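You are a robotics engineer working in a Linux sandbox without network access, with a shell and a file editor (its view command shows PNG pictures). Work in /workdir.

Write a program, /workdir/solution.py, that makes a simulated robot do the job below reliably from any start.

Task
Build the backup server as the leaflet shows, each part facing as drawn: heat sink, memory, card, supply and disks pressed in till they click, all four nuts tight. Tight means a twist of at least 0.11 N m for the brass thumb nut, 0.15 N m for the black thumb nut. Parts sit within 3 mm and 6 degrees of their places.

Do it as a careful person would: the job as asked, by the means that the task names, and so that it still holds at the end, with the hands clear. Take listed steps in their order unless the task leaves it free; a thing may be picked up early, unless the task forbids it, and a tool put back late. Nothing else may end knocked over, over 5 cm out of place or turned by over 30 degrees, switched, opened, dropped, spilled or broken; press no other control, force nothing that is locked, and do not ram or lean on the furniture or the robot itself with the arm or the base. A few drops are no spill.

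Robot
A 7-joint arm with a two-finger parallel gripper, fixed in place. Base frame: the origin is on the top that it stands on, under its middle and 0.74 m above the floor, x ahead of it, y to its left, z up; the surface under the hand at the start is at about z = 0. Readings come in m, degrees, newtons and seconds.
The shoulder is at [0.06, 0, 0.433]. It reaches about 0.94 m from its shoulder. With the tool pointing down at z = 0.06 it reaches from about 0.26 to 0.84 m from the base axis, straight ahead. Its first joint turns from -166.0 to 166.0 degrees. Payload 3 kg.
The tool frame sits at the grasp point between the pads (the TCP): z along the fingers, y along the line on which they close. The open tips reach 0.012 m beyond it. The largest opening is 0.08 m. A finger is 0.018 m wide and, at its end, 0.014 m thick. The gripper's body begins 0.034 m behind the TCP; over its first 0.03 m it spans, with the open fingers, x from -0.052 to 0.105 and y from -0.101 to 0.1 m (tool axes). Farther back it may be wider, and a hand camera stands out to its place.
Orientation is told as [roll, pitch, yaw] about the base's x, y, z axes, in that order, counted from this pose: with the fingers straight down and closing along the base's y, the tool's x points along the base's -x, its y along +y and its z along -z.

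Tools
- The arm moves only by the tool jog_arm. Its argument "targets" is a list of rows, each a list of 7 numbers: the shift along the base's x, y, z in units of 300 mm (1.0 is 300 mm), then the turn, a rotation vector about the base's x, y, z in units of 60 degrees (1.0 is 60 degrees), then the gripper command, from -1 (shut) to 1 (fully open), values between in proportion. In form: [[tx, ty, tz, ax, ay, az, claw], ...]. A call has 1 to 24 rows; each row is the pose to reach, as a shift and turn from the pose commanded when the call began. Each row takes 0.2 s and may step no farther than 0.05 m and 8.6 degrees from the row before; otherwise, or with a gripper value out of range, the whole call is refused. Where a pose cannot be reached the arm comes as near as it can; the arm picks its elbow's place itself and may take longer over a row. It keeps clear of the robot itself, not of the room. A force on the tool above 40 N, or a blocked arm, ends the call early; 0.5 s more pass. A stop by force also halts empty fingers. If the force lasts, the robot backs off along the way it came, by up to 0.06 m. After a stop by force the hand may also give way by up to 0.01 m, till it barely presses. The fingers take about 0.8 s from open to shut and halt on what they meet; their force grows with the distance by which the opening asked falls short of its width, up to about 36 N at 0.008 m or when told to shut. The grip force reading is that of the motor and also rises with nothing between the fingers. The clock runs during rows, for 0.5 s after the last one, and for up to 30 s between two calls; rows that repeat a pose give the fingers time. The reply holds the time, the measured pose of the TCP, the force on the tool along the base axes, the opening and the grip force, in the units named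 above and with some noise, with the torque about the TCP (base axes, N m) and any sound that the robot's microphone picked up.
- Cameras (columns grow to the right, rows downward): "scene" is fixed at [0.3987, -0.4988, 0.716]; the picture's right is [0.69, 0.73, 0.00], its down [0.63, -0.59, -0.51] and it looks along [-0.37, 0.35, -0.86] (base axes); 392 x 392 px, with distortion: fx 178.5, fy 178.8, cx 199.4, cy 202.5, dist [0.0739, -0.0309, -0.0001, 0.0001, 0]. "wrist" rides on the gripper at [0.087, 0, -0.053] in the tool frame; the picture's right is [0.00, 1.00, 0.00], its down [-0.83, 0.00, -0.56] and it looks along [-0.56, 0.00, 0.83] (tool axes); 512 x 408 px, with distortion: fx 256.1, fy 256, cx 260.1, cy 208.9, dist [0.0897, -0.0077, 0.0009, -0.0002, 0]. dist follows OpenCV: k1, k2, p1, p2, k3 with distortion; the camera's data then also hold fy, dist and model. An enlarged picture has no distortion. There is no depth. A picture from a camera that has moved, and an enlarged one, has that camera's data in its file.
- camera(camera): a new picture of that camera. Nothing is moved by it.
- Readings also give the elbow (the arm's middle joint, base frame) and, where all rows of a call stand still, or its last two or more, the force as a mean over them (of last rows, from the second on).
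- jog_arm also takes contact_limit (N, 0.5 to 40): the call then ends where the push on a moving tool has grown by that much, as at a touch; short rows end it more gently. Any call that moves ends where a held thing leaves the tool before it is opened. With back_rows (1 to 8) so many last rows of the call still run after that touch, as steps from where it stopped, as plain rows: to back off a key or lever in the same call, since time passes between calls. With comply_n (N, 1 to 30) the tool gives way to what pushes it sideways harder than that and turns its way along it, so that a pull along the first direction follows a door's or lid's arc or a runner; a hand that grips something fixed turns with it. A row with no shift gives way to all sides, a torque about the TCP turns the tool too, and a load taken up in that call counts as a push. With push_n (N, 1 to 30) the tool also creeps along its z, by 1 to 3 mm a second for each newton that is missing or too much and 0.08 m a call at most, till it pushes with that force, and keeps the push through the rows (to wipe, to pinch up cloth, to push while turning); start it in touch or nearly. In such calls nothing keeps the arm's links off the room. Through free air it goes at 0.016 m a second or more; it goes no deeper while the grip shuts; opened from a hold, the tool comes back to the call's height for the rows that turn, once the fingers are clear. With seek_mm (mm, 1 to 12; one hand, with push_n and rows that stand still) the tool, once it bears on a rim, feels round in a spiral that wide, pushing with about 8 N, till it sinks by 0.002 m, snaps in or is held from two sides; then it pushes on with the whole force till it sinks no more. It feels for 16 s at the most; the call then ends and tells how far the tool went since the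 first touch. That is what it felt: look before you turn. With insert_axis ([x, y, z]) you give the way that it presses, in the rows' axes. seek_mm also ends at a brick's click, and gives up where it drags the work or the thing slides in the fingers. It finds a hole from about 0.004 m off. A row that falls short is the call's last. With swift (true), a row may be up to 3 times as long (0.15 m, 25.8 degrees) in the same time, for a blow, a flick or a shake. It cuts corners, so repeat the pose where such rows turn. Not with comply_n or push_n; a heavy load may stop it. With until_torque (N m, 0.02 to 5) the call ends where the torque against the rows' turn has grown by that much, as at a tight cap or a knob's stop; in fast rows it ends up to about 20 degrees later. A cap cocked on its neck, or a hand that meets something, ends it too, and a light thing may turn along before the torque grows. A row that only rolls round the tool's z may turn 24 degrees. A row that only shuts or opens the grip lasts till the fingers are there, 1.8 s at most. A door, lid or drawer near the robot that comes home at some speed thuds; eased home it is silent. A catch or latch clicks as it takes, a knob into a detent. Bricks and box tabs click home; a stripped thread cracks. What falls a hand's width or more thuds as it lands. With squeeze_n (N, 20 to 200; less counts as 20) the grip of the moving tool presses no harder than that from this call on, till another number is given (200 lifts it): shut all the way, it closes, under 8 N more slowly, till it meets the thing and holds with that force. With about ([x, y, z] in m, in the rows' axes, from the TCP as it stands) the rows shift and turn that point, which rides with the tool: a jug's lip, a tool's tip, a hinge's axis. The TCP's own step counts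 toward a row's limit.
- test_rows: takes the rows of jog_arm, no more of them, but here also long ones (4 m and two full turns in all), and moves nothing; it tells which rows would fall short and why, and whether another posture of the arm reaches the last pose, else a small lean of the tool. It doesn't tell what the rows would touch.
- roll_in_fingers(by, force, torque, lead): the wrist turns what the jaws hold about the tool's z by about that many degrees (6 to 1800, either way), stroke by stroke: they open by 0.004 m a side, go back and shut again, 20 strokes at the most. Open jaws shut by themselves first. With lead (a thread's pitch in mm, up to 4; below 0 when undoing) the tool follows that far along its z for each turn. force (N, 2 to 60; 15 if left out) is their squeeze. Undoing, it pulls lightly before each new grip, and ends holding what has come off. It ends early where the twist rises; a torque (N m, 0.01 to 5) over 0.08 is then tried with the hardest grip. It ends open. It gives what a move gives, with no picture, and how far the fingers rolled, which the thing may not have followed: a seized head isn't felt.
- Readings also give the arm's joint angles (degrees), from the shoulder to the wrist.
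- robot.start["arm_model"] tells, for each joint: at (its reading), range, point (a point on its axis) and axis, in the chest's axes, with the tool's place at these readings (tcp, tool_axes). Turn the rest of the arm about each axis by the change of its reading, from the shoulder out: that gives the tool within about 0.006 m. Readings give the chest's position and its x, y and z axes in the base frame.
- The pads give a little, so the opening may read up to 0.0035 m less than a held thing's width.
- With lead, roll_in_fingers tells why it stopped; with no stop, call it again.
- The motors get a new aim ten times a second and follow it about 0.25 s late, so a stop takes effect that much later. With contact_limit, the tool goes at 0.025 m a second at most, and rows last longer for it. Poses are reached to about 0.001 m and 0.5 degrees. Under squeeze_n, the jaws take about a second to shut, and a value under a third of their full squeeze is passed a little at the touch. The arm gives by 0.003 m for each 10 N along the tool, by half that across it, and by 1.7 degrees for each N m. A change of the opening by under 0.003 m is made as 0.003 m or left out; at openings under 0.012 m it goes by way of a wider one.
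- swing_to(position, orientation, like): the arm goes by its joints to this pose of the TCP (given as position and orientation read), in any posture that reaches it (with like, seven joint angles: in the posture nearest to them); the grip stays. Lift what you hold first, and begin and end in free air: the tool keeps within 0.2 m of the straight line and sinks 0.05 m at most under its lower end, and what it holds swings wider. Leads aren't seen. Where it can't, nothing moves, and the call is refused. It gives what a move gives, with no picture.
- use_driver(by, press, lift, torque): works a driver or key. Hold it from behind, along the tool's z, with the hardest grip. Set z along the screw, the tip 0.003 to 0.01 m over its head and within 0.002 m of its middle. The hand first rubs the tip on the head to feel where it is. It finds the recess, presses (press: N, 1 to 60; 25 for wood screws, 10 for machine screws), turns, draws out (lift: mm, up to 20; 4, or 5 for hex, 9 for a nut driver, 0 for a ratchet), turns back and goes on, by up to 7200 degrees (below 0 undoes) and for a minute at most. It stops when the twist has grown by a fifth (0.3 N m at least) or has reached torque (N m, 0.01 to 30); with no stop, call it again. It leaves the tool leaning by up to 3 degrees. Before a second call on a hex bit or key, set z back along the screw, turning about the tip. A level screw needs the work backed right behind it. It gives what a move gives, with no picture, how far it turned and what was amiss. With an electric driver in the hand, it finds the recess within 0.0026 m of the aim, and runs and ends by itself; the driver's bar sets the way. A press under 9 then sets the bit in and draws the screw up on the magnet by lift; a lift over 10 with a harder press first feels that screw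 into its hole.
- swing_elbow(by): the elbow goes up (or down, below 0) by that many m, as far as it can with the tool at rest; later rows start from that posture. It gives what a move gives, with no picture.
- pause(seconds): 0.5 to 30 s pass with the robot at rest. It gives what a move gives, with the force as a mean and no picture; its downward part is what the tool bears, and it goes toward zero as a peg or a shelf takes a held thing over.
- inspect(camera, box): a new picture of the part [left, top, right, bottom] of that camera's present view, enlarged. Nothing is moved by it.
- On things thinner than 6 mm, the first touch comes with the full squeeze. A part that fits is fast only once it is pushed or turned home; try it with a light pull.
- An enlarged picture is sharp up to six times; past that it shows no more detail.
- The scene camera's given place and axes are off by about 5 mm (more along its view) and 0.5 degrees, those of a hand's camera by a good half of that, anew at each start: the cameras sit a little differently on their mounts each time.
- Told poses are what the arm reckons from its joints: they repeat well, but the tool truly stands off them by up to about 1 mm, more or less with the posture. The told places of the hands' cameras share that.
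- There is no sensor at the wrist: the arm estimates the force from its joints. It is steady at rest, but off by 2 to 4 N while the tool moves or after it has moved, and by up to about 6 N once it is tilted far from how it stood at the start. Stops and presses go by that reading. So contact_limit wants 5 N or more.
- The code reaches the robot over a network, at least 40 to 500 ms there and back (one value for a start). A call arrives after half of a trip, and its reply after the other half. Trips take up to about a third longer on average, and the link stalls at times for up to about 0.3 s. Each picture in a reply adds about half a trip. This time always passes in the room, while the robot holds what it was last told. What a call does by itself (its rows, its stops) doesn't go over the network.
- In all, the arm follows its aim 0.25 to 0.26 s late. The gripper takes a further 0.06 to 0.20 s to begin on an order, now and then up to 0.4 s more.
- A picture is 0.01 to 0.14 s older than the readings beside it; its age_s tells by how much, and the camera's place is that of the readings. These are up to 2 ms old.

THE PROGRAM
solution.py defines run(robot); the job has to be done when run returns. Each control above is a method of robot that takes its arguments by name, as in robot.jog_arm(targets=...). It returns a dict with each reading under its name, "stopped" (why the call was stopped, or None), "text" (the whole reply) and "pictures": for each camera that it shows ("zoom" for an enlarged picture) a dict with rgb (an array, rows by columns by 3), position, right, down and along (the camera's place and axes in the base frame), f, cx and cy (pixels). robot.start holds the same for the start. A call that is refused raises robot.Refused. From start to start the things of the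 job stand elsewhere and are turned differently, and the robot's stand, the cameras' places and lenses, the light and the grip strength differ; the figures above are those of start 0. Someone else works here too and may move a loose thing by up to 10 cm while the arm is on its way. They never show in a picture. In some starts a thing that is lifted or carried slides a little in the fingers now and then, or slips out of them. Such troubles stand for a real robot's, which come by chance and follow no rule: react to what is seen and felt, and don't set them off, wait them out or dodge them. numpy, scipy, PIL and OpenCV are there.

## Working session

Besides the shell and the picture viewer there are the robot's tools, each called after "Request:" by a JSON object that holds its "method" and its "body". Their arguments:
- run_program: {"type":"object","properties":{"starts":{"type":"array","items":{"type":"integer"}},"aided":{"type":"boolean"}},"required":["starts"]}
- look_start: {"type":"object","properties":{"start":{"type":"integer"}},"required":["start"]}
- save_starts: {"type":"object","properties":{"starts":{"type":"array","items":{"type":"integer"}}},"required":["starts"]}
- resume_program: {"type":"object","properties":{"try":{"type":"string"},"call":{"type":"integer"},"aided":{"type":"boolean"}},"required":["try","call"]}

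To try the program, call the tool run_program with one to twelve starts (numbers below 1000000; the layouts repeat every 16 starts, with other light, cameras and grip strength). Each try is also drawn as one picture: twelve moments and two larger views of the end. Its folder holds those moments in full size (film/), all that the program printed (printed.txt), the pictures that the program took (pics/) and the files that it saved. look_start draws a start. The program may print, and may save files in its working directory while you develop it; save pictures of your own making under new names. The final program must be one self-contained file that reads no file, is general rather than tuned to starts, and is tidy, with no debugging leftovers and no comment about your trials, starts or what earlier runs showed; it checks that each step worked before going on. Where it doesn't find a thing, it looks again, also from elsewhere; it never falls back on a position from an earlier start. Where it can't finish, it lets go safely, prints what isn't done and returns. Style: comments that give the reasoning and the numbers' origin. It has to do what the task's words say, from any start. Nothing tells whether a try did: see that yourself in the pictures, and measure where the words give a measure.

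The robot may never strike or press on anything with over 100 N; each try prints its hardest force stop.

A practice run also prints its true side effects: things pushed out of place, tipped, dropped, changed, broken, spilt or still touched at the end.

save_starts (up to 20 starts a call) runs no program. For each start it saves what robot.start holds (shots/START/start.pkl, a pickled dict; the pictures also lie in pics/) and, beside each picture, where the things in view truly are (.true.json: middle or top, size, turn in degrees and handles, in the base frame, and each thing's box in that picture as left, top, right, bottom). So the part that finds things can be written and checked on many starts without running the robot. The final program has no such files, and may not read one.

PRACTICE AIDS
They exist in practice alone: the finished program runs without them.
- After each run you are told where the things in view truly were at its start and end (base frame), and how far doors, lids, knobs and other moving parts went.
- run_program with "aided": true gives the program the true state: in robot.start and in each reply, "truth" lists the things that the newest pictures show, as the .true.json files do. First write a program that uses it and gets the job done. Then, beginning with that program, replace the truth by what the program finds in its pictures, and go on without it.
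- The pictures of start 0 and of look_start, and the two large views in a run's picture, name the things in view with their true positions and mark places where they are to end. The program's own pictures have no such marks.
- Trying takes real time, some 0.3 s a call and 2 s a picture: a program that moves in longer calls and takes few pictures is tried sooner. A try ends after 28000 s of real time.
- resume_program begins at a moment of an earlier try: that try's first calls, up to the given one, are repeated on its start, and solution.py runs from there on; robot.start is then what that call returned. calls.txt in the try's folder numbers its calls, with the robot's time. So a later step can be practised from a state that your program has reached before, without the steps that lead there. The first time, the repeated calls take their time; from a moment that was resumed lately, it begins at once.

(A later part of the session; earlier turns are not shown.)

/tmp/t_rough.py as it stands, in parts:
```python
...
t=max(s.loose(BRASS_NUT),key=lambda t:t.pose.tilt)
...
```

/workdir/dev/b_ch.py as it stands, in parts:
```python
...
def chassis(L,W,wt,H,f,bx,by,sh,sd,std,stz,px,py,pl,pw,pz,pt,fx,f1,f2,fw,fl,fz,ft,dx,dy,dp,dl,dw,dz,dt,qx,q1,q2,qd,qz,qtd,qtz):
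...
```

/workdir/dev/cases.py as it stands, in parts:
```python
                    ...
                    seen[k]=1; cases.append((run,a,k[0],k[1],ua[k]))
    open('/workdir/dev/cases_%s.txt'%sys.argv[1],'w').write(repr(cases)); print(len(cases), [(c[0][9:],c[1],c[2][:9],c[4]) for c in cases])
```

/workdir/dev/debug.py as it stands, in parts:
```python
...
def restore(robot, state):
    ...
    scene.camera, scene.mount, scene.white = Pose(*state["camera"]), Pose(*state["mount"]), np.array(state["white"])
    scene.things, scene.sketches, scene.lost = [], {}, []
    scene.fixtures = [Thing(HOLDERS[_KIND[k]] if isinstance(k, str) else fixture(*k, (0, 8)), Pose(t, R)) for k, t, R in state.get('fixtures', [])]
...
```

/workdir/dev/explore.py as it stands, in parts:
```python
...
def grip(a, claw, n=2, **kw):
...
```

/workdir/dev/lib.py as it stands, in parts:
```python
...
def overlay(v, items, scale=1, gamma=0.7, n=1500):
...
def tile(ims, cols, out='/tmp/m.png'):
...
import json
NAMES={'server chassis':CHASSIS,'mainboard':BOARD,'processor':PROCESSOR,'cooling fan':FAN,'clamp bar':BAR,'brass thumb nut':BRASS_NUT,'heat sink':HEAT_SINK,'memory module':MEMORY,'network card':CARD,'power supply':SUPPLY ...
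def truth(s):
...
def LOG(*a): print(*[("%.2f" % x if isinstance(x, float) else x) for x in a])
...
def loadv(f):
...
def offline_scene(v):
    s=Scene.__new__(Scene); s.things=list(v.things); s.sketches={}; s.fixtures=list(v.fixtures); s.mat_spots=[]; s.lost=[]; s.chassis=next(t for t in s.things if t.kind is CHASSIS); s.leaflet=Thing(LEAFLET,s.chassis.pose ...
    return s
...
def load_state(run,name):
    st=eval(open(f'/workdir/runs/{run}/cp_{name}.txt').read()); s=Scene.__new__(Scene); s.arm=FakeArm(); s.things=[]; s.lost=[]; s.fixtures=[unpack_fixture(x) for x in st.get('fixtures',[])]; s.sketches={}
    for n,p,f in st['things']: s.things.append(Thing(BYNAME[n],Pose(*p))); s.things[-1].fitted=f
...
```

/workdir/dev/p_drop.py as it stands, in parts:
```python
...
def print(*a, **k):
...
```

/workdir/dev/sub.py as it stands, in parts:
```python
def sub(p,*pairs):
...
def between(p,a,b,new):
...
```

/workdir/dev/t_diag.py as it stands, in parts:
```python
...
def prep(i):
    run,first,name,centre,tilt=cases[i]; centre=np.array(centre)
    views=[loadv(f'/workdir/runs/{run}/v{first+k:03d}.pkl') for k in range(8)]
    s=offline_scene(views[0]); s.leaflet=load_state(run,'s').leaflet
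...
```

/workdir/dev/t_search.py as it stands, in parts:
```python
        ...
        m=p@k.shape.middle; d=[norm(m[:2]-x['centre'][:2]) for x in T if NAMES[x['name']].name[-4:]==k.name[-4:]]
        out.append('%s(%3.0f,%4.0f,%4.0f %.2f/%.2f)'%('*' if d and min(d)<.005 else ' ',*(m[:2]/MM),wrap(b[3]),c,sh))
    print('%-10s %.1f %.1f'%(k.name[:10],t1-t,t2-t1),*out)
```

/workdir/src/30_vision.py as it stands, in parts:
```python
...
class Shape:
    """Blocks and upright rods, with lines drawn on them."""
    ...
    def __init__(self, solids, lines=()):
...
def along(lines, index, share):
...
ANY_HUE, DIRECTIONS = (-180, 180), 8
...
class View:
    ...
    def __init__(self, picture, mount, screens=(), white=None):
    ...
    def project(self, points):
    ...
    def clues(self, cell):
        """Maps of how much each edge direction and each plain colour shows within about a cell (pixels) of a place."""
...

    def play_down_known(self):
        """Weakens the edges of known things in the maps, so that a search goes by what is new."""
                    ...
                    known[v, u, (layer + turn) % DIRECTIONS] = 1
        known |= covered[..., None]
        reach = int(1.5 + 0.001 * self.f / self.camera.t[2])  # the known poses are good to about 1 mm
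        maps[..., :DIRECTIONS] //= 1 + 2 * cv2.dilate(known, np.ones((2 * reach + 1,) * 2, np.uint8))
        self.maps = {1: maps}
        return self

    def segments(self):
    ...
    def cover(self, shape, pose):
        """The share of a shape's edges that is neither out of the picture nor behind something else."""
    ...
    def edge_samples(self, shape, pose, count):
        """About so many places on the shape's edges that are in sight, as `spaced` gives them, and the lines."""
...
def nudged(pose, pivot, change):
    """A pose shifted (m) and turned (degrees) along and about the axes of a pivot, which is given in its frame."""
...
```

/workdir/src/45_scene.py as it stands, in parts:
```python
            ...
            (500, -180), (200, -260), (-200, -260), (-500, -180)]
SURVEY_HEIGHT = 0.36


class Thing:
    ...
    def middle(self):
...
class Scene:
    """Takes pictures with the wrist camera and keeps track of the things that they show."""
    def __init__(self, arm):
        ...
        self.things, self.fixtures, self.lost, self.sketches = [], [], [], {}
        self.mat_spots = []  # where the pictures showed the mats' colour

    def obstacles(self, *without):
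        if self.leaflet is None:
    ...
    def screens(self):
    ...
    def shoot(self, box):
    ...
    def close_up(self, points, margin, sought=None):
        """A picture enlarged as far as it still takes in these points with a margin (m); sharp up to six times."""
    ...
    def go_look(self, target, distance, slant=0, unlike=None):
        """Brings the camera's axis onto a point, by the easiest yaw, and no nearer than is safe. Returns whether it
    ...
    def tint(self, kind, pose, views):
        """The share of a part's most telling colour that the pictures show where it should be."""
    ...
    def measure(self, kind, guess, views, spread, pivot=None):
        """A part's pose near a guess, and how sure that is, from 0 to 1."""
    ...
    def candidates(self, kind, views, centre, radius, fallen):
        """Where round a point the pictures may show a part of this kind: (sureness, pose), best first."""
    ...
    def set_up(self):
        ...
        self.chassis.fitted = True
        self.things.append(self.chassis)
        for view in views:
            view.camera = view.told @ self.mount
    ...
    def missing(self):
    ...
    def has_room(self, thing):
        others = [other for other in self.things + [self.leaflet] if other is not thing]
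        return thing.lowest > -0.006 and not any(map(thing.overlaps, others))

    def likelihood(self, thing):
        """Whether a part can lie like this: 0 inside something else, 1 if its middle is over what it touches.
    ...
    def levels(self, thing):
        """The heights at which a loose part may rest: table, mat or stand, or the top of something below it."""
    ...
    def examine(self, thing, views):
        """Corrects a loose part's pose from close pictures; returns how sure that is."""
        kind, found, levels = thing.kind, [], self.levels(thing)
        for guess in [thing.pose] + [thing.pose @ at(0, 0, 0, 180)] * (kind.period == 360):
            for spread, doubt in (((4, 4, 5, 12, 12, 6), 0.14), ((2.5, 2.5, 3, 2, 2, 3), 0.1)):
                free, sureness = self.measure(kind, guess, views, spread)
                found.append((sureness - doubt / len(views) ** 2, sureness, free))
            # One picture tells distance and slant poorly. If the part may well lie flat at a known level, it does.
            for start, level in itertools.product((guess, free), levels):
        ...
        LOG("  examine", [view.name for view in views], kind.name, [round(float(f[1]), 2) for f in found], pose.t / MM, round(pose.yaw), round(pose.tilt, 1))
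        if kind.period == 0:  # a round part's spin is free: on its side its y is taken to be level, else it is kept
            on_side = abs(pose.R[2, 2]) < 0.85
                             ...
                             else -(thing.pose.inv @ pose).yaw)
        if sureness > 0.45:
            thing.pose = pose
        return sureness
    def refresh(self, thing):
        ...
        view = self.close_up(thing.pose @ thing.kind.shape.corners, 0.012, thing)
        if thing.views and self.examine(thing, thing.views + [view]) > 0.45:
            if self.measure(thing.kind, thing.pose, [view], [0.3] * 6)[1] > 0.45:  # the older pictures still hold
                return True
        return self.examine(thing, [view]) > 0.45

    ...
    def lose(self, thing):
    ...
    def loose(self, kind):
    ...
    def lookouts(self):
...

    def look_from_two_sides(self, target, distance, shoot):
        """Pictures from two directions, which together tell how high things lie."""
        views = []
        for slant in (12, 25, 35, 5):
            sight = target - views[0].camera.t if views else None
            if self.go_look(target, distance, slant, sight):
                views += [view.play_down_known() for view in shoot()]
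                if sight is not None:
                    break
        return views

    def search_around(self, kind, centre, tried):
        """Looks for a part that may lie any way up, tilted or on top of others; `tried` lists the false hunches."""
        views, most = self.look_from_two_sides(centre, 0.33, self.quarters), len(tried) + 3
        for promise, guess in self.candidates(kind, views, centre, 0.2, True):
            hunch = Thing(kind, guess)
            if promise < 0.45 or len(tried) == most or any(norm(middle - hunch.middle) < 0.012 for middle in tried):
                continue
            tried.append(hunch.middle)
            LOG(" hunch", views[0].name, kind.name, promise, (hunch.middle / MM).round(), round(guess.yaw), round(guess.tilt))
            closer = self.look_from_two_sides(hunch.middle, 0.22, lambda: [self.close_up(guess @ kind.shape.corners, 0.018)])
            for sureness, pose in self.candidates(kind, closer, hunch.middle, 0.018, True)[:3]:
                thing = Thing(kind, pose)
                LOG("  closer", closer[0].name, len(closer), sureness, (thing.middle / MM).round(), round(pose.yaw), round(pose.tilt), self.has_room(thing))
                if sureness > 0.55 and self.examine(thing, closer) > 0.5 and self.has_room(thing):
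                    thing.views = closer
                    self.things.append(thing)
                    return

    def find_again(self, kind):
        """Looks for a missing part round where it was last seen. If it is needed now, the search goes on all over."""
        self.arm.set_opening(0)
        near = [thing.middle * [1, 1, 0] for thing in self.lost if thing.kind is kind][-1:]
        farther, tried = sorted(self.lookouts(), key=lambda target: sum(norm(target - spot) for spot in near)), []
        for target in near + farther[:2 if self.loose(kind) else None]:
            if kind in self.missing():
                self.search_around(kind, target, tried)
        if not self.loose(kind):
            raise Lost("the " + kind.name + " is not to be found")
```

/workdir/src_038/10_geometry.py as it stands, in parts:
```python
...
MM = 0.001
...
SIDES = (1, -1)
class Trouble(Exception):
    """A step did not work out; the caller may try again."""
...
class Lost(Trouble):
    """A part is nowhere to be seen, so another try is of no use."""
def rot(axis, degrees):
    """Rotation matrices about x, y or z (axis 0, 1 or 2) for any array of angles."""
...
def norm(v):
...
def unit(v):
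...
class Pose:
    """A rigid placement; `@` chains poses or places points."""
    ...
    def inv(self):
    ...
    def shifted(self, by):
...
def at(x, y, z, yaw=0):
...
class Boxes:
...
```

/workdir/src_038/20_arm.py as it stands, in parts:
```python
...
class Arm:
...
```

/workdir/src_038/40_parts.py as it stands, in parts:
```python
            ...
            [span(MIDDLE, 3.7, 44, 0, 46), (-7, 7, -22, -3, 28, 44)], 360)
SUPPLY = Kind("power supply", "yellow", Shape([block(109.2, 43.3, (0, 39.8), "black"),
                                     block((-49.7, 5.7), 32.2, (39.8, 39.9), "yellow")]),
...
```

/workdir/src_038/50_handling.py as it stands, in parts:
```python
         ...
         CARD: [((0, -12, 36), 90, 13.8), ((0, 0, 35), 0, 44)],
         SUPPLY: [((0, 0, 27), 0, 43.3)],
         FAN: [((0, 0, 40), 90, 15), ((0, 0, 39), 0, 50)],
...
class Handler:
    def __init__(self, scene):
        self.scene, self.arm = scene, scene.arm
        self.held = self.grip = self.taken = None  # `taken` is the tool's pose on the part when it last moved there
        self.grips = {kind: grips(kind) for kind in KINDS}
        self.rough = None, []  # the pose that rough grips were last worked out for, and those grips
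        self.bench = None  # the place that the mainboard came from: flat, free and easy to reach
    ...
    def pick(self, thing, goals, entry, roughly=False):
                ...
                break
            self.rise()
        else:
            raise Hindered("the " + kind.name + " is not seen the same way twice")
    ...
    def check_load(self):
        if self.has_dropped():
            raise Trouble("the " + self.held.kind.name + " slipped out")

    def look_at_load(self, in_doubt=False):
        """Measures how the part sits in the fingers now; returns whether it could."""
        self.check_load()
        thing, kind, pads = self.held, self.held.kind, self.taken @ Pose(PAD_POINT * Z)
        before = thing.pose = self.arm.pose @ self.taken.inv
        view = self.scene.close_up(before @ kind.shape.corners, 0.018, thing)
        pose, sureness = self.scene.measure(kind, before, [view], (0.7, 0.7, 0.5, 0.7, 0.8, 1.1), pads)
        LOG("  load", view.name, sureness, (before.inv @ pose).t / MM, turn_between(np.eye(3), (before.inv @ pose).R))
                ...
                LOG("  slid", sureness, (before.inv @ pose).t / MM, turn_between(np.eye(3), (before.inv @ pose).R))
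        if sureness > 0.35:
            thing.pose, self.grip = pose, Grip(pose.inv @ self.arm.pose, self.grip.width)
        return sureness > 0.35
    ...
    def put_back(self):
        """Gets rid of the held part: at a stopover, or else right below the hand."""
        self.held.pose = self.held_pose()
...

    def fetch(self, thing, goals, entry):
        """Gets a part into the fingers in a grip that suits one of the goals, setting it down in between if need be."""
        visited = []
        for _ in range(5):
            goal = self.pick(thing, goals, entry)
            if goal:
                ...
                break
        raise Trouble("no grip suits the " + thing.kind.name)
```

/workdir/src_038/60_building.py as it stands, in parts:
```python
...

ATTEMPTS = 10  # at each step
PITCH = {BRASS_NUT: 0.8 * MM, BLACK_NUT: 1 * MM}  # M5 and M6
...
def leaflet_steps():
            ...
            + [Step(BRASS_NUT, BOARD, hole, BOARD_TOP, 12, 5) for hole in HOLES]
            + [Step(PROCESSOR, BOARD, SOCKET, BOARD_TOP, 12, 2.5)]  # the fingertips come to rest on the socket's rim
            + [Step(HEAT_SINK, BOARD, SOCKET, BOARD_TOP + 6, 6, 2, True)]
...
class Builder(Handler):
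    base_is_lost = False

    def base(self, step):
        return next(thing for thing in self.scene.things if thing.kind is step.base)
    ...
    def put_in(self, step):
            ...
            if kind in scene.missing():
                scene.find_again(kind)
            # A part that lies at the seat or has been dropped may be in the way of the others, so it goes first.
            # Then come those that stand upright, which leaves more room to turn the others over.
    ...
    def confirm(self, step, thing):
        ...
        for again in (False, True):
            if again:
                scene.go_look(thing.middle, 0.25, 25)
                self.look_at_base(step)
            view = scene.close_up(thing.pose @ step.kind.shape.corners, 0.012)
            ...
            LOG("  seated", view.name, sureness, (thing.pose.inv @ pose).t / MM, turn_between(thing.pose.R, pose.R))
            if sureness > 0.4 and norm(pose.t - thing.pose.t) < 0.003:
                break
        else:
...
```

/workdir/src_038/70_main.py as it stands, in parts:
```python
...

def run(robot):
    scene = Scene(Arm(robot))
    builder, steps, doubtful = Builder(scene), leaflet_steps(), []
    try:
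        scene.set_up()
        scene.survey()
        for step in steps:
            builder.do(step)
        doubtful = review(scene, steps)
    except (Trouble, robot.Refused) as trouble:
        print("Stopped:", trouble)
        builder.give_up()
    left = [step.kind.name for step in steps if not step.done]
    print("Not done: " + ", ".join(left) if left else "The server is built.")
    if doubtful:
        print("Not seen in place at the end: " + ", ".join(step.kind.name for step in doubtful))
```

```bash
cd /workdir; export OPENBLAS_NUM_THREADS=1; python3 dev/where.py 038_start14 157 200 | head; ls runs/038_start14/film; cat > /tmp/t.py <<'E'
exec(open('/workdir/dev/lib.py').read())
ims=[]; LOG=lambda *a: print(a[3:5])
vs=[loadv(f'/workdir/runs/038_start11/v{n:03d}.pkl') for n in (365,366)]
s=offline_scene(vs[0]); s.leaflet=load_state('038_start11','s').leaflet
for v in vs: v.play_down_known()
c=s.candidates(BLACK_NUT,vs,np.array([.086,-.392,0]),0.018,True)
print([(round(a,2),round(p.tilt)) for a,p in c]); t=Thing(BLACK_NUT,c[0][1]); print(s.examine(t,vs), s.tint(BLACK_NUT,t.pose,vs))
ims=[overlay(v,[(BLACK_NUT.shape,t.pose)]) for v in vs]
for n in (157,158,159,160): ims.append(overlay(loadv(f'/workdir/runs/038_start14/v{n:03d}.pkl'),[]))
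tile([cv2.resize(i,None,fx=.75,fy=.75) for i in ims],3)
E
python3 /tmp/t.py
```

```text
network card (0.119, 0.151, 0.006) 106.0 78 (-0.006, 0.017) [157, 158, 159, 160, 161, 162, 163, 164, 165, 166, 167, 168]
00_0s.png
01_54s.png
02_133s.png
03_211s.png
04_332s.png
05_515s.png
06_789s.png
07_971s.png
08_1196s.png
09_1471s.png
10_2015s.png
11_2265s.png
[(0.63, 179), (0.47, 153), (0.45, 59), (0.36, 20), (0.28, 145), (0.0, 2), (0.0, 12), (0.0, 22), (0.0, 48), (0.0, 29), (0.0, 27), (0.0, 52), (0.0, 60), (0.0, 126), (0.0, 145), (0.0, 163), (0.0, 137), (0.0, 138)]
([0.46, 0.47, 0.46, 0.25, 0.46, 0.25], array([  86.368, -392.258,   18.023]))
0.46481950242709497 0.9570178353827408
```

View /tmp/m.png

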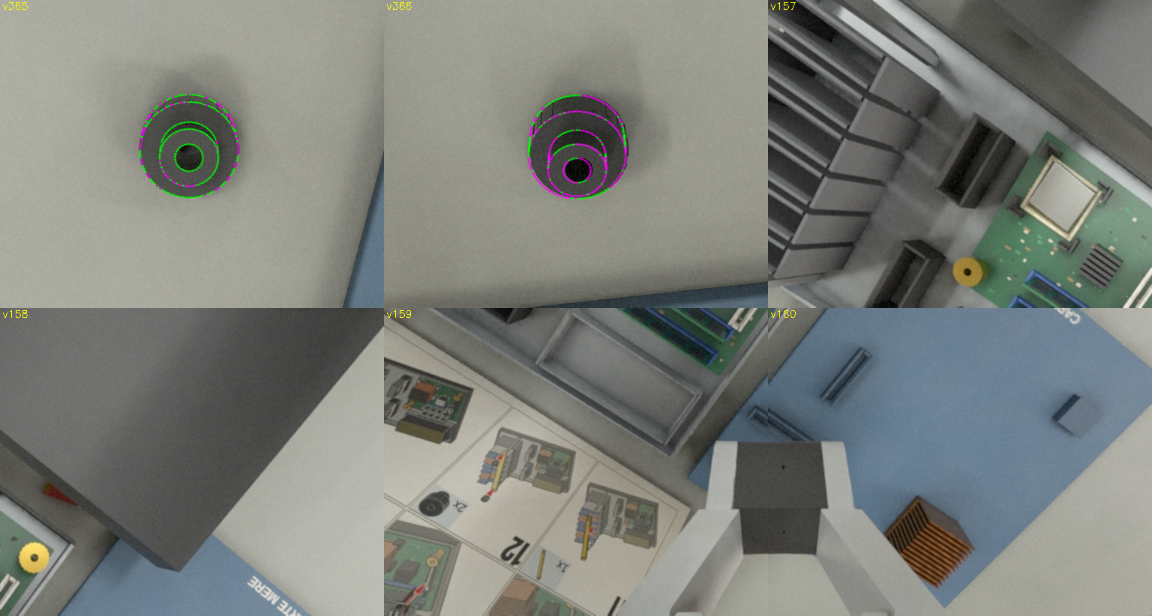

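```bash
cd /workdir; grep -h -o "w 0.00[0-9]* " runs/038_start3/trace.txt | sort | uniq -c | sort -rn | head -5; cat > /tmp/e.py <<'E'
exec(open('/workdir/dev/sub.py').read())
between('src/30_vision.py','    def play_down_known(self):','        known |= covered','''    def play_down(self, screens):
        """Weakens the edges of known things in the maps, so that a search goes by what is new."""
        maps = self.clues(1)[0]
        known, covered = np.zeros((*maps.shape[:2], DIRECTIONS), np.uint8), np.zeros(maps.shape[:2], np.uint8)
        for shape, pose in screens:
            if not len(shape.lines):  # the fingers, the robot's plate and the leaflet: whatever shows on them is known
                for corners in shape.centres[:, None] + shape.halves[:, None] * Shape.CORNERS:
                    cv2.fillConvexPoly(covered, cv2.convexHull(self.project(pose @ corners).astype(np.int32)), 1)
            else:
                points, tangents = along(*self.edge_samples(shape, pose, 3000))
                u, v = np.rint(self.project(pose @ points)).astype(int).T
                normals = self.normals(pose @ points, tangents @ pose.R.T)
                layer = np.rint(np.arctan2(-normals[:, 0], normals[:, 1]) / np.pi * DIRECTIONS).astype(int)
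                for turn in (-1, 0, 1):
                    known[v, u, (layer + turn) % DIRECTIONS] = 1
''')
sub('src/30_vision.py',('''        self.maps = {1: maps}
        return self
''','''        self.maps = {1: maps}
'''))
sub('src/40_parts.py',('''SUPPLY = Kind(''','''SUPPLY = Kind('''))
sub('src/45_scene.py',
('''        self.mat_spots = []  # where the pictures showed the mats' colour
''','''        self.mat_spots = []  # where the pictures showed the mats' colour
        self.seats = []  # the empty seats that the part which is being sought may have fallen into
'''),
('''        self.things.append(self.chassis)
''','''        self.things = [self.chassis]
'''),
('''        others = [other for other in self.things + [self.leaflet] if other is not thing]
        return''','''        is_seated = thing.pose.tilt < 12 and any(norm((seat.t - thing.pose.t)[:2]) < 0.006 for seat in self.seats)
        others = [other for other in self.things + [self.leaflet]
                  if other is not thing and not (is_seated and other.kind in (CHASSIS, BOARD))]  # their hulls have no holes
        return'''),
('''        kind, found, levels = thing.kind, [], self.levels(thing)
        for guess in [thing.pose] + [thing.pose @ at(0, 0, 0, 180)] * (kind.period == 360):
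''','''        kind, found, levels = thing.kind, [], self.levels(thing)
        guesses = [thing.pose] + [thing.pose @ at(0, 0, 0, 180)] * (kind.period == 360)
        if kind is BAR:  # its long edges fit anywhere along it
            guesses += [thing.pose @ at(0, side * y, 0) for y in (12, 24, 36, 48) for side in SIDES]
        for guess in guesses:
'''),
('''        if kind.period == 0:  # a round''','''        if len(views) > 1:  # pictures from several postures agree only to about 0.5 mm
            sureness = np.mean([self.measure(kind, pose, [view], [0.5] * 6)[1] for view in views])
        if kind is FAN:  # it looks the same on each of its four rims
            pose = max((nudged(pose, Pose(kind.shape.middle), np.r_[0, 0, 0, turn * X]) for turn in (0, 90, 180, 270)),
                       key=lambda option: round(3 * option.R[2, 2]))
        if kind.period == 0:  # a round'''),
('''        if sureness > 0.45:
            thing.pose = pose''','''        if sureness > SEEN:
            thing.pose = pose'''),
('''        if thing.views and self.examine(thing, thing.views + [view]) > 0.45:
            if self.measure(thing.kind, thing.pose, [view], [0.3] * 6)[1] > 0.45:  # the older pictures still hold
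                return True
        return self.examine(thing, [view]) > 0.45''','''        if thing.views and self.examine(thing, thing.views + [view]) > SEEN:
            if self.measure(thing.kind, thing.pose, [view], [0.3] * 6)[1] > SEEN:  # the older pictures still hold
                return True
        return self.examine(thing, [view]) > SEEN'''),
('''SURVEY_HEIGHT = 0.36
''','''SURVEY_HEIGHT = 0.36
SEEN, SURE = 0.45, 0.58  # a part at its true pose shows 0.55 to 0.95 of its edges, a false match seldom 0.5
'''))
between('src/45_scene.py','    def look_from_two_sides(',None,'''    def look_from_two_sides(self, target, distance, shoot):
        """Pictures from two directions, which together tell how high things lie."""
        views = []
        for slant in (12, 25, 35, 5):
            sight = target - views[0].camera.t if views else None
            if self.go_look(target, distance, slant, sight):
                views += shoot()
                if sight is not None:
                    break
        return views

    def check_loose(self, views):
        """Loses the parts that these pictures should show but do not, for a part that falls knocks others over."""
        for thing in [thing for thing in self.things if not thing.fitted]:
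            shape, pose = thing.kind.shape, thing.pose
            if sum(view.cover(shape, pose) for view in views) > 0.7:
                sureness = self.measure(thing.kind, pose, views, (1.5, 1.5, 1, 1, 1, 2))[1]
                LOG("  check", thing.kind.name, sureness, (thing.middle / MM).round())
                if sureness < SEEN:
                    self.lose(thing)
                    for view in views:
                        view.screens = [screen for screen in view.screens if screen[1] is not pose]

    def look_closer(self, hunch):
        """The best match for a part near a pose where it may be, and how sure that is."""
        kind, found = hunch.kind, [(0, hunch)]
        views = self.look_from_two_sides(hunch.middle, 0.22, lambda: [self.close_up(hunch.pose @ kind.shape.corners, 0.018)])
        for view in views:
            view.play_down(view.screens)
        for pose in [pose for _, pose in self.candidates(kind, views, hunch.middle, 0.018, True)[:2]] + [hunch.pose] if views else ():
            thing = Thing(kind, pose)
            thing.views = views
            sureness = self.examine(thing, views) * np.mean([view.cover(kind.shape, thing.pose) for view in views]) ** 0.2
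            found.append((sureness * self.likelihood(thing), thing))
            LOG("  closer", views[0].name, len(views), sureness, found[-1][0], (thing.middle / MM).round(), round(thing.pose.yaw), round(thing.pose.tilt))
        return max(found, key=lambda entry: entry[0])

    def search_around(self, centre, doubtful):
        """Looks for the missing parts, which may lie any way up, tilted or on top of others.
        `doubtful` gathers the hunches that a closer look left unsure, with their best matches."""
        views = self.look_from_two_sides(centre, 0.33, self.quarters)
        self.check_loose(views)
        for view in views:
            view.play_down(view.screens)
        for kind in self.missing():
            most = len(doubtful) + 3
            for promise, guess in self.candidates(kind, views, centre, 0.2, True):
                hunch = Thing(kind, guess)
                if (promise < SEEN or len(doubtful) == most or kind not in self.missing() or not self.has_room(hunch)
                        or any(old.kind is kind and norm(old.middle - hunch.middle) < 0.012 for old, _, _ in doubtful)):
                    continue
                LOG(" hunch", views[0].name, kind.name, promise, (hunch.middle / MM).round(), round(guess.yaw), round(guess.tilt))
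                sureness, thing = self.look_closer(hunch)
                if sureness < SURE:
                    doubtful.append((hunch, sureness, thing))
                    continue
                self.things.append(thing)
                for view in views:
                    view.screens.append((kind.shape, thing.pose))
                    view.play_down(view.screens[-1:])

    def find_again(self, kind, seats):
        """Looks for a missing part round where it was last seen. If it is needed now, the search goes on all over."""
        self.arm.set_opening(0)
        self.seats, doubtful = seats, []
        near = [thing for thing in self.lost if thing.kind is kind][-1:]
        for thing, seat in itertools.product(near, seats):
            if norm((thing.pose.t - seat.t)[:2]) < 0.015:
                sureness, found = self.look_closer(Thing(kind, seat))
                self.things += [found] * bool(sureness > SURE)
        near = [thing.middle * [1, 1, 0] for thing in near]
        farther = sorted(self.lookouts(), key=lambda target: sum(norm(target - spot) for spot in near))
        for i, target in enumerate(near + farther):
            if kind in self.missing() and (i < 3 or not self.loose(kind)):
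                self.search_around(target, doubtful)
            # When the likeliest places hold nothing better, a doubtful match is worth a try with the fingers.
            matches = [(sureness, thing) for _, sureness, thing in doubtful
                       if thing.kind is kind and sureness > (0.5 if i < len(farther) - 1 else 0.38) and self.has_room(thing)
                       and not any(old.attempts > 2 and norm(old.middle - thing.middle) < 0.01 for old in self.lost)]
            if i >= 2 and matches and not self.loose(kind):
                self.things.append(max(matches, key=lambda entry: entry[0])[1])
        self.seats = []
        if not self.loose(kind):
            raise Lost("the " + kind.name + " is not to be found")

''')
sub('src/50_handling.py',
('''         SUPPLY: [((0, 0, 27), 0, 43.3)],''','''         SUPPLY: [((0, 0, z), 0, 43.3) for z in (27, 33)],  # the higher one keeps the palm off a leaflet that is close'''),
('''        if sureness > 0.35:
            thing.pose, self.grip''','''        # The distance from the camera shows only in the part's size, with its edges placed to some 0.3 mm. Within that
        # doubt the part is taken to have slid down (by some 2 mm) rather than sideways (0.4 mm) since it was picked.
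        sight, moved = pose @ pads.t - view.camera.t, pose @ pads.t - before @ pads.t
        doubt, weights = 0.3 * MM * norm(sight) / kind.shape.radius, unit(sight) / (np.array([0.4, 0.4, 2]) * MM) ** 2
        error = moved @ weights / (unit(sight) @ weights + doubt ** -2)
        LOG("  depth", error / MM, doubt / MM)
        if abs(error) < 2.5 * doubt:
            pose = pose.shifted(-error * unit(sight))
        if sureness > 0.35:
            thing.pose, self.grip'''))
between('src/50_handling.py','''        self.rise()
        self.arm.shift(-self.arm.pose.t * Z, step=0.004, contact_limit=TOUCH)''','    def fetch(','''        self.shed()

    def shed(self):
        """Lowers the load till it touches, on the bench if it can, and lets go. How it then lies has to be seen anew."""
        self.rise()
        if self.bench:
            turn = tool_turn(math.degrees(math.atan2(self.bench.t[1], self.bench.t[0])))
            self.arm.travel([Pose(self.bench.t + z * Z, turn) for z in (0.22, 0.03)], self.travelling())
        self.arm.shift(-self.arm.pose.t * Z, step=0.004, contact_limit=TOUCH)
        self.scene.lose(self.held)
        self.grip.width = self.arm.width + 0.01
        self.release()
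        self.rise()

    def shoves(self, thing):
        """Ways to move a part with the shut fingers, most useful first: the tool's point, its way and if it is on top."""
        hull, obstacles, options = thing.kind.hull, Boxes.join([self.scene.obstacles(thing), PLATE]), []
        points, turns = thing.hull.lattice(0.004), np.array([tool_turn(yaw) for yaw in range(0, 360, 45)])
        top = points[norm((points - thing.middle)[:, :2]) < 0.012, 2].max(initial=thing.middle[2])
        for way in rot(2, np.arange(0, 360, 20)) @ X:
            # Raised a little, so that what it lies on does not count, the part must not run into anything.
            shifts = np.arange(0, 0.061, 0.005)[:, None] * way
            gaps = hull.gaps(*stack([thing.pose.shifted(shift + 0.003 * Z) for shift in shifts]), obstacles)
            for shift in shifts[np.minimum.accumulate(gaps) > min(gaps[0], 0.001) - 0.002][3::3]:
                # What counts is the room that the open hand would have round it then.
                origins = np.tile(thing.middle + shift + 0.01 * Z, (len(turns), 1))
                room = np.minimum(*Clearance(obstacles, FULL_OPENING).gaps(origins, turns)).clip(-0.01, 0.008).mean()
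                merit = room + 0.03 * norm(shift) + 0.001 * self.arm.random.random()
                behind = thing.middle + way * (((points - thing.middle) @ way).min() - 0.02)
                options += [(merit, np.r_[behind[:2], z + 0.012], shift + 0.006 * way, False)
                            for z in (thing.lowest + 0.0015, thing.middle[2])]
                options.append((merit - 0.003, np.r_[thing.middle[:2], top + 0.016], shift, True))
        return [option[1:] for option in sorted(options, key=lambda option: -option[0])]

    def shove(self, thing):
        """Pushes a part that cannot be gripped, or drags it by its top, to where there is more room."""
        arm, everything, others = self.arm, Clearance(self.scene.obstacles(), 0), Clearance(self.scene.obstacles(thing), 0)
        for (point, way, on_top), lean, yaw in itertools.product(self.shoves(thing), (0, 25), range(0, 360, 30)):
            tool = Pose(point, tool_turn(yaw, lean))
            if (others.to_things(line(tool, tool.shifted(way))) > 0.001 and self.ease(tool, everything) > 0.6
                    and self.ease(tool.shifted(way), others) > 0.3):
                break
        else:
            raise Trouble("no grip suits the " + thing.kind.name)
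        LOG("shove", thing.kind.name, point / MM, way / MM, on_top, lean, yaw)
        arm.set_opening(0)
        self.come_over(tool.shifted(0.02 * Z), tool, tool.shifted(way))
        self.scene.lose(thing)
        arm.follow([tool.shifted(-0.012 * Z * on_top)], step=0.004, contact_limit=TOUCH)
        stopped = arm.shift(way, step=0.004, **{"push_n": 7} if on_top else {"contact_limit": 2 * TOUCH})
        LOG("  shoved", arm.pose.t / MM, arm.force, stopped)
        arm.shift(0.02 * Z - 0.004 * unit(way) * (not on_top), step=0.005)
        thing.pose = thing.pose.shifted(way)
        raise Trouble("the " + thing.kind.name + " had to be moved to get a grip on it")

''')
sub('src/50_handling.py',('''        """Gets rid of the held part: at a stopover, or else right below the hand."""''','''        """Gets rid of the held part, at a stopover if the grip allows it."""'''),
('''        raise Trouble("no grip suits the " + thing.kind.name)

''' if False else '''            else:
                break
        raise Trouble("no grip suits the " + thing.kind.name)''','''            else:
                break
        self.shove(thing)'''),
('''        visited = []
        for _ in range(5):
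''','''        visited = []
        for _ in range(5 * (thing.attempts < 4 or not thing.views)):  # a fallen part that defies three tries is moved
'''))
sub('src/60_building.py',
('ATTEMPTS = 10 ','ATTEMPTS = 16 '),
('''BOARD_TOP, 12, 2.5)]''','''BOARD_TOP, 12, 0.8)]'''),
('''                scene.find_again(kind)
''','''                scene.find_again(kind, [self.seat(other) for other in self.steps if not other.thing
                                        and {other.kind, kind} <= ({kind} if kind not in DISKS.values() else {*DISKS.values()})])
'''),
('''    base_is_lost = False

''','''    def __init__(self, scene):
        super().__init__(scene)
        self.steps, self.base_is_lost = leaflet_steps(), False

'''),
('''            if again:
                scene.go_look(thing.middle, 0.25, 25)
''','''            if again:
                scene.go_look(thing.middle, 0.25, 5)
'''),
('''            if sureness > 0.4 and norm(pose.t - thing.pose.t) < 0.003:
''','''            # The socket leaves the processor 2 mm each way; farther off, it lies on the rim.
            if sureness > 0.4 and abs((thing.pose.inv @ pose).t).max() < ((1.4, 2.1)[again] if step.kind is PROCESSOR else 2.6) * MM:
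'''),
('''        if self.has_dropped():
            self.held.pose = self.held_pose()
            self.scene.lose(self.held)
            self.held = None
        self.rise()
''','''        if self.has_dropped():
            self.held.pose = self.held_pose()
            self.arm.set_opening(0)
            if self.arm.width > 0.0005:  # the fingers have caught it again, somehow
                self.shed()
            else:
                self.scene.lose(self.held)
                self.held = None
        self.rise()
'''))
between('src/70_main.py','def run(robot):','    left = [','''def run(robot):
    scene = Scene(Arm(robot))
    builder, doubtful = Builder(scene), []
    steps = builder.steps
    try:
        for look in (scene.set_up, scene.survey):
            try:
                look()
            except (Trouble, robot.Refused) as trouble:
                print("Looking once more:", trouble)
                look()
        for step in steps:
            builder.do(step)
        doubtful = review(scene, steps)
    except (Trouble, robot.Refused) as trouble:
        print("Stopped:", trouble)
        builder.give_up()
''')
E
python3 /tmp/e.py; sed -i 's/v.play_down_known()/v.play_down(v.screens)/' dev/t_*.py; sed -i 's/s.mat_spots=\[\]; s.lost=\[\];/s.mat_spots=[]; s.lost=[]; s.seats=[];/; s/s.things=\[\]; s.lost=\[\];/s.things=[]; s.lost=[]; s.seats=[];/' dev/lib.py; sed -i 's/scene.things, scene.sketches, scene.lost = \[\], {}, \[\]/scene.things, scene.sketches, scene.lost, scene.seats = [], {}, [], []/' dev/debug.py; cat dev/t_survey.py dev/t_rough.py
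```

```text
exec(open('/workdir/dev/lib.py').read())
# regression: are the parts that the survey ended with among the candidates of its quarter views? also draws the mats
ims=[]
for run in sys.argv[1:]:
    final=load_state(run,'s'); st=eval(open(f'/workdir/runs/{run}/cp_s.txt').read()); groups=[]; n=1
    V=[loadv(f'/workdir/runs/{run}/v{i:03d}.pkl') for i in range(1,st['shots']+1)]
    i=0
    while i<len(V):
        if 480<V[i].f<600 and i+3<len(V) and all(abs(V[i+k].f-V[i].f)<6 and norm(V[i+k].camera.t-V[i].camera.t)<1e-3 for k in range(4)): groups.append(V[i:i+4]); i+=4
        else: i+=1
    best={id(t):0 for t in final.things[1:]}; t0=time.time(); near={}; spots=[]; false=[]
    for g in groups:
        s=offline_scene(g[0]); s.sketches=final.sketches; s.leaflet=final.leaflet
        c=g[0].camera; centre=c.t-c.R[:,2]*c.t[2]/c.R[2,2]
        s.note_mats(g,centre); spots+=s.mat_spots
        for kind in [k for k in s.missing() for _ in range(2)]:
            if kind not in s.missing(): continue
            for p,pose in s.candidates(kind,g,s.free_spots(centre,0.25,False),False):
                th=Thing(kind,pose); m=[t for t in final.things if t.kind is kind and norm(t.middle-th.middle)<0.007 and abs(t.pose.tilt-pose.tilt)<30]
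                for t in final.things:
                    if t.kind is kind and p>0.45: near[id(t)]=min(near.get(id(t),(9,)),(norm(t.middle-th.middle),((th.middle-t.middle)/MM).round().tolist(),round(p,2),g[0].name))
                if m:
                    best[id(m[0])]=max(best[id(m[0])],p)
                    if p>0.5 and m[0] not in s.things: s.things.append(m[0]); [v.screens.append((kind.shape,m[0].pose)) for v in g]
                elif p>0.45 and s.has_room(th) and not any(th.overlaps(t) for t in final.things if KINDS.index(t.kind if t.kind in KINDS else BOARD)<KINDS.index(kind)): false.append((kind.name[:5],round(p,2)))
    print(run,len(groups),round(time.time()-t0),' '.join('%s%.2f'%(t.kind.name[:3],best[id(t)]) for t in final.things[1:]),'FALSE',len(false),sorted(false,key=lambda x:-x[1])[:4],flush=True)
    print('   missed',[(t.kind.name[:4],near.get(id(t),(0,))[1:]) for t in final.things[1:] if best[id(t)]<0.5])
    final.mat_spots=spots; final.add_fixtures()
    im=np.full((400,400,3),255,np.uint8); px=lambda p:(np.array([200-p[...,1]/0.0035,300-p[...,0]/0.0035]).T).astype(int)
    q=px(np.concatenate(spots)).clip(0,399); im[q[:,1],q[:,0]]=(255,200,150)
    for t in final.things+final.fixtures:
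        cv2.polylines(im,[px(t.pose@t.kind.shape.corners[[0,2,6,4]])],True,(0,0,255) if t in final.fixtures else (0,0,0))
    ims.append(im); print('   mats',[((2000*t.kind.hull.halves[0,:2]).round().tolist(),((final.chassis.pose.inv@t.pose).t[:2]/MM).round().tolist(),round(wrap((final.chassis.pose.inv@t.pose).yaw,90))) for t in final.fixtures[:2]],len(final.fixtures))
tile(ims,4,'/tmp/m%s.png'%sys.argv[1][-1])
exec(open('/workdir/dev/lib.py').read())
# plans the way from a fallen pose to the seat offline, stopover by stopover
FakeArm.can_reach=lambda *a:True
_LOG=LOG; LOG=lambda *a:None
def plan(s,b,step,t,say=print):
    goals=alike(t.kind,b.seat(step)); visited=[]; out=[]
    def tell(c,name): g=c[0]; out.append('%s(c%.1f w%.0f z%.0f)'%(name,g.cost,g.width/MM,Thing(t.kind,c[1]).lowest/MM))
    for _ in range(5):
        c=b.choose(t,goals,step.entry,False)
        if c: tell(c,'SEAT'); return True,out
        visited.append(Thing(t.kind,t.pose))
        for poses,depth in b.stopovers(t):
            poses=[p for p in poses if not any(norm(p@t.kind.shape.middle-x.middle)<0.01 and norm(turn_between(p.R,x.pose.R))<55 for x in visited)]
            c=poses and b.choose(t,poses,depth,True)
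            if c: tell(c,'holder' if depth else t.kind.rest_at(c[1])); t.pose=c[1]; break
        else: break
    return False,out+['STUCK',len(b.rough[1])]
def stage(run,i):
    s=load_state(run,'s'); steps=leaflet_steps(); b=Builder(s); b.bench=next(t.pose for t in s.things if t.kind is BOARD)
    c=s.chassis.pose; s.fixtures=s.fixtures or [Thing(fixture(256,300,(0,8)),c@at(-325,-20,0)),Thing(fixture(256,320,(0,8)),c@at(310,-22,0))]+[Thing(HOLDERS[t.kind],t.pose) for t in s.things if t.kind in HOLDERS and t.pose.t[2]>0.005]
    for st in steps[:i]: t=s.loose(st.kind)[0]; t.pose=b.seat(st); t.fitted=True
    return s,b,steps[i],s.loose(steps[i].kind)[0]
def drop(s,t,xy,rest,yaw):
    p=Thing(t.kind,Pose(R=rot(2,yaw)@RESTS[rest])); p.pose=p.pose.shifted(np.r_[xy,0.2]-[*p.middle[:2],p.lowest]); o=s.obstacles(t)
    while True:
        g=p.gap_to(o)
        if g<0.0002: break
        p.pose=p.pose.shifted(-g*Z)
    t.pose=p.pose
if __name__=='__main__':
    rnd=np.random.default_rng(int(sys.argv[2]))
    for i,rests in ((5,['on +y']),(7,['on +x']),(8,['on +y','upside down']),(9,['on +x']),(11,['on +y','on -y']),(15,['on +y']),(17,['on +x','upside down']),(1,['on +x']),(18,['on +x'])):
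        for rest in rests:
            s,b,step,t=stage(sys.argv[1],i); home=t.middle[:2]
            for _ in range(50):
                drop(s,t,home+rnd.normal(0,0.05,2),rest,rnd.uniform(0,360))
                if t.lowest<0.01 and t.hull.gaps(np.zeros((1,3)),np.eye(3)[None],Boxes.of([(-300,145,-130,215,0,101)]))[0]>0: break
            m=(t.middle/MM).round(); t0=time.time(); print(t.kind.name,rest,m,*plan(s,b,step,t),round(time.time()-t0),flush=True)
```

```bash
cd /workdir; grep -h -o " w [0-9.e-]* " runs/038_start3/trace.txt | awk '$2<0.003' | sort | uniq -c | sort -rn | head -8; cat > /tmp/e.py <<'E'
exec(open('/workdir/dev/sub.py').read())
sub('src/45_scene.py',
('''            found.append((sureness * self.likelihood(thing), thing))
''','''            # A match that came to nothing before, and is still there after a shove, is probably a false one.
            is_stale = any(old.views and old.kind is kind and norm(old.middle - thing.middle) < 0.005 for old in self.lost)
            found.append((sureness * self.likelihood(thing) * (0.75 if is_stale else 1), thing))
'''),
('''                       if thing.kind is kind and sureness > (0.5 if i < len(farther) - 1 else 0.38) and self.has_room(thing)
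                       and not any(old.attempts > 2 and norm(old.middle - thing.middle) < 0.01 for old in self.lost)]''',
'''                       if thing.kind is kind and sureness > (0.52 if i < 6 else SEEN) and self.has_room(thing)]'''))
sub('src/50_handling.py',
('''        thing.pose = thing.pose.shifted(way)
''',''),
('''    def shed(self):
        """Lowers the load till it touches, on the bench if it can, and lets go. How it then lies has to be seen anew."""
        self.rise()
        if self.bench:
''','''    def shed(self, right_here=False):
        """Lowers the load till it touches, on the bench if it can, and lets go. How it then lies has to be seen anew."""
        if self.bench and not right_here:
'''))
between('src/60_building.py','''        if self.has_dropped():
            self.held.pose''','''        self.rise()
        if self.base_is_lost''','''        if self.has_dropped():
            self.held.pose = self.held_pose()
            self.arm.set_opening(0)
            self.arm.has_lost_load = False
        if self.has_dropped() and self.arm.width > 0.001:  # the fingers have caught it again by some narrower spot
            self.shed(norm((self.arm.pose.t - self.intent.t)[:2]) < 0.01)
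        elif self.has_dropped():
            self.scene.lose(self.held)
            self.held = None
''')
E
python3 /tmp/e.py; cat > dev/t_cases.py <<'E'
exec(open('/workdir/dev/lib.py').read())
# usage: t_cases.py batch part parts [filter] : the fallen search on the cases that cases.py listed
cases=eval(open('/workdir/dev/cases_%s.txt'%sys.argv[1]).read()); info=[]
LOG=lambda *a: info.append(a)
last=None
for i,(run,first,name,centre,tilt) in enumerate(cases):
    if i*int(sys.argv[3])//len(cases)!=int(sys.argv[2]) or sys.argv[4:] and not eval(sys.argv[4]): continue
    t0=time.time()
    if last!=(run,first):
        last=(run,first); info.clear()
        views=[loadv(f'/workdir/runs/{run}/v{first+k:03d}.pkl') for k in range(8)]
        s=offline_scene(views[0]); s.leaflet=load_state(run,'s').leaflet
        for t in s.things: t.fitted=t.kind is CHASSIS or abs((s.chassis.pose.inv@t.middle)[0])<0.15 and abs((s.chassis.pose.inv@t.middle)[1])<0.11
        seen=[t for v in views for t in v.truth]
        for v in views: v.screens=v.screens[:1]+[(Shape([(c,h,False,None) for c,h in zip(PLATE.centres,PLATE.halves)]),Pose()),(LEAFLET_SHEET,s.leaflet.pose@LEAFLET_SLOPE)]+[(t.kind.shape,t.pose) for t in s.things+s.fixtures]
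        s.check_loose(views)
        for a in info:
            d=min([norm(np.array(x['centre'])*1000-a[3]) for x in seen if NAMES.get(x['name'],CHASSIS).name[-4:]==a[1][-4:]],default=99); print('CHECK',run[9:],first,a[1].replace(' ','_'),'%.2f'%a[2],round(d))
        for v in views: v.play_down(v.screens)
    c=views[0].camera; mid=c.t-c.R[:,2]*c.t[2]/c.R[2,2]; found=[]
    for kind in DISKS.values() if name=='hard disk' else [NAMES[name]]: found+=[(p,Thing(kind,q)) for p,q in s.candidates(kind,views,mid,0.22,True)]
    others=[x['centre'] for x in seen if x['name']==name]
    true=max([p for p,t in found if norm(t.middle-centre)<0.006],default=0); false=max([p for p,t in found if min(norm(t.middle-np.array(others)))>0.03],default=0)
    print(i,run[9:],first,name[:9].replace(' ','_'),tilt,'%.2f/%.2f'%(true,false),flush=True)
E
export OPENBLAS_NUM_THREADS=1; (python3 dev/t_cases.py 038 0 2 > /tmp/a.txt 2>&1 & python3 dev/t_cases.py 038 1 2 > /tmp/b.txt 2>&1; wait); cat /tmp/a.txt /tmp/b.txt | grep -v CHECK | paste - - - ; cat /tmp/a.txt /tmp/b.txt | grep CHECK | awk '$6<=4 && $5<0.56 {a=a" "$4":"$5} $6>4 {b=b" "$4":"$5"("$6")"} $6<=4{n++} END{print n, "in place, low:",a; print "moved:",b}'
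```

```text
    226  w 0.0 
0 10 53 mainboard 0 0.83/0.40	1 10 102 hard_disk 0 0.73/0.44	2 10 140 clamp_bar 0 0.85/0.35
3 11 45 mainboard 0 0.63/0.36	4 11 60 power_sup 0 0.82/0.65	5 11 121 hard_disk 0 0.68/0.39
6 11 136 cooling_f 90 0.88/0.63	7 11 136 hard_disk 86 0.60/0.67	8 11 140 cooling_f 90 0.84/0.49
9 11 170 hard_disk 91 0.77/0.45	10 11 170 hard_disk 56 0.58/0.45	11 12 52 clamp_bar 0 0.00/0.00
12 12 117 hard_disk 90 0.76/0.47	13 12 156 brass_thu 0 0.00/0.00	14 12 156 hard_disk 90 0.00/0.00
15 12 337 clamp_bar 0 0.92/0.54	16 14 69 brass_thu 90 0.62/0.24	17 14 89 processor 0 0.68/0.00
18 14 104 heat_sink 0 0.76/0.00	19 14 157 network_c 78 0.00/0.00	20 14 270 power_sup 180 0.66/0.52
21 14 281 cooling_f 0 0.78/0.34	22 15 59 brass_thu 90 0.64/0.00	23 15 77 processor 0 0.81/0.55
24 15 90 processor 0 0.81/0.00	25 15 114 memory_mo 112 0.72/0.43	26 15 138 memory_mo 90 0.72/0.41
27 15 138 network_c 26 0.82/0.00	28 3 44 mainboard 0 0.79/0.36	29 3 59 cooling_f 68 0.70/0.57
30 3 59 power_sup 33 0.66/0.41	31 3 182 cooling_f 109 0.85/0.49	32 3 182 cooling_f 57 0.78/0.49
33 3 182 hard_disk 22 0.66/0.38	34 3 217 hard_disk 0 0.77/0.38	35 3 217 hard_disk 20 0.00/0.38
36 3 258 hard_disk 31 0.00/0.18	37 5 54 power_sup 0 0.82/0.65	38 5 69 clamp_bar 0 0.00/0.39
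39 5 90 hard_disk 90 0.69/0.38	40 5 251 hard_disk 0 0.70/0.37	41 5 291 cooling_f 28 0.72/0.65
42 5 307 hard_disk 90 0.73/0.00	43 6 93 mainboard 0 0.75/0.37	44 6 116 hard_disk 0 0.74/0.40
45 6 131 hard_disk 0 0.70/0.43	46 6 146 cooling_f 93 0.00/0.48	47 6 422 hard_disk 90 0.67/0.00
48 6 440 cooling_f 94 0.38/0.42	49 6 469 clamp_bar 0 0.00/0.00	
163 in place, low:  memory_module:0.47 memory_module:0.38 processor:0.55 orange_disk:0.55 memory_module:0.50 memory_module:0.47 memory_module:0.50 memory_module:0.47 blue_disk:0.32 memory_module:0.41 blue_disk:0.47 memory_module:0.47 processor:0.49 memory_module:0.42 card:0.53 memory_module:0.38 memory_module:0.39 memory_module:0.50 processor:0.55 memory_module:0.50 memory_module:0.51 memory_module:0.51 memory_module:0.49 processor:0.55 blue_disk:0.42 fan:0.31 memory_module:0.45 memory_module:0.48 blue_disk:0.16 blue_disk:0.46 memory_module:0.50 memory_module:0.42 blue_disk:0.48 memory_module:0.45 blue_disk:0.43 memory_module:0.41 memory_module:0.51 orange_disk:0.52 blue_disk:0.47 blue_disk:0.45 memory_module:0.45 memory_module:0.44 processor:0.50 memory_module:0.36 memory_module:0.42 memory_module:0.55 memory_module:0.36 heat_sink:0.51
moved:  blue_disk:0.72(103) black_thumb_nut:0.89(584) black_thumb_nut:0.81(628) black_thumb_nut:0.84(584) orange_disk:0.74(47) blue_disk:0.74(93) black_thumb_nut:0.86(617) black_thumb_nut:0.73(594) orange_disk:0.63(47) blue_disk:0.56(93) black_thumb_nut:0.85(617) orange_disk:0.62(47) blue_disk:0.31(62) fan:0.14(41) fan:0.18(77) black_thumb_nut:0.80(617) black_thumb_nut:0.78(594) orange_disk:0.64(47) blue_disk:0.29(62) fan:0.21(41) fan:0.20(77) black_thumb_nut:0.81(617) black_thumb_nut:0.78(594) fan:0.17(41) fan:0.09(77) orange_disk:0.09(46) brass_thumb_nut:0.37(649) black_thumb_nut:0.90(579) black_thumb_nut:0.41(608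) clamp_bar:0.04(29) brass_thumb_nut:0.35(649) black_thumb_nut:0.89(579) black_thumb_nut:0.78(608) clamp_bar:0.67(29) memory_module:0.17(8) memory_module:0.46(8) black_thumb_nut:0.74(461) black_thumb_nut:0.71(360) memory_module:0.41(9) memory_module:0.46(9) memory_module:0.45(9) memory_module:0.38(9) orange_disk:0.34(6) orange_disk:0.72(105) blue_disk:0.75(105) fan:0.23(17) black_thumb_nut:0.83(588) orange_disk:0.70(105) blue_disk:0.69(113) fan:0.17(15) fan:0.23(27) black_thumb_nut:0.82(588) fan:0.24(16) fan:0.24(27) black_thumb_nut:0.82(565) black_thumb_nut:0.80(588) fan:0.30(16) fan:0.28(27) black_thumb_nut:0.84(588) clamp_bar:0.44(54) blue_disk:0.76(105) black_thumb_nut:0.79(665) black_thumb_nut:0.85(653) clamp_bar:0.49(54) orange_disk:0.68(105) blue_disk:0.64(105) black_thumb_nut:0.79(665) black_thumb_nut:0.83(653) clamp_bar:0.47(54) orange_disk:0.76(105) blue_disk:0.72(72) fan:0.30(6) black_thumb_nut:0.75(665) black_thumb_nut:0.80(653) clamp_bar:0.43(54) fan:0.31(6) black_thumb_nut:0.38(665) black_thumb_nut:0.84(653) fan:0.23(14) orange_disk:0.70(105) blue_disk:0.79(105) black_thumb_nut:0.74(593) black_thumb_nut:0.85(555) orange_disk:0.56(105) blue_disk:0.65(105) black_thumb_nut:0.80(593) black_thumb_nut:0.81(555) orange_disk:0.79(115) fan:0.10(23) black_thumb_nut:0.80(593) black_thumb_nut:0.83(555) processor:0.29(7) fan:0.11(30) black_thumb_nut:0.86(593) fan:0.13(30) black_thumb_nut:0.83(555)
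```

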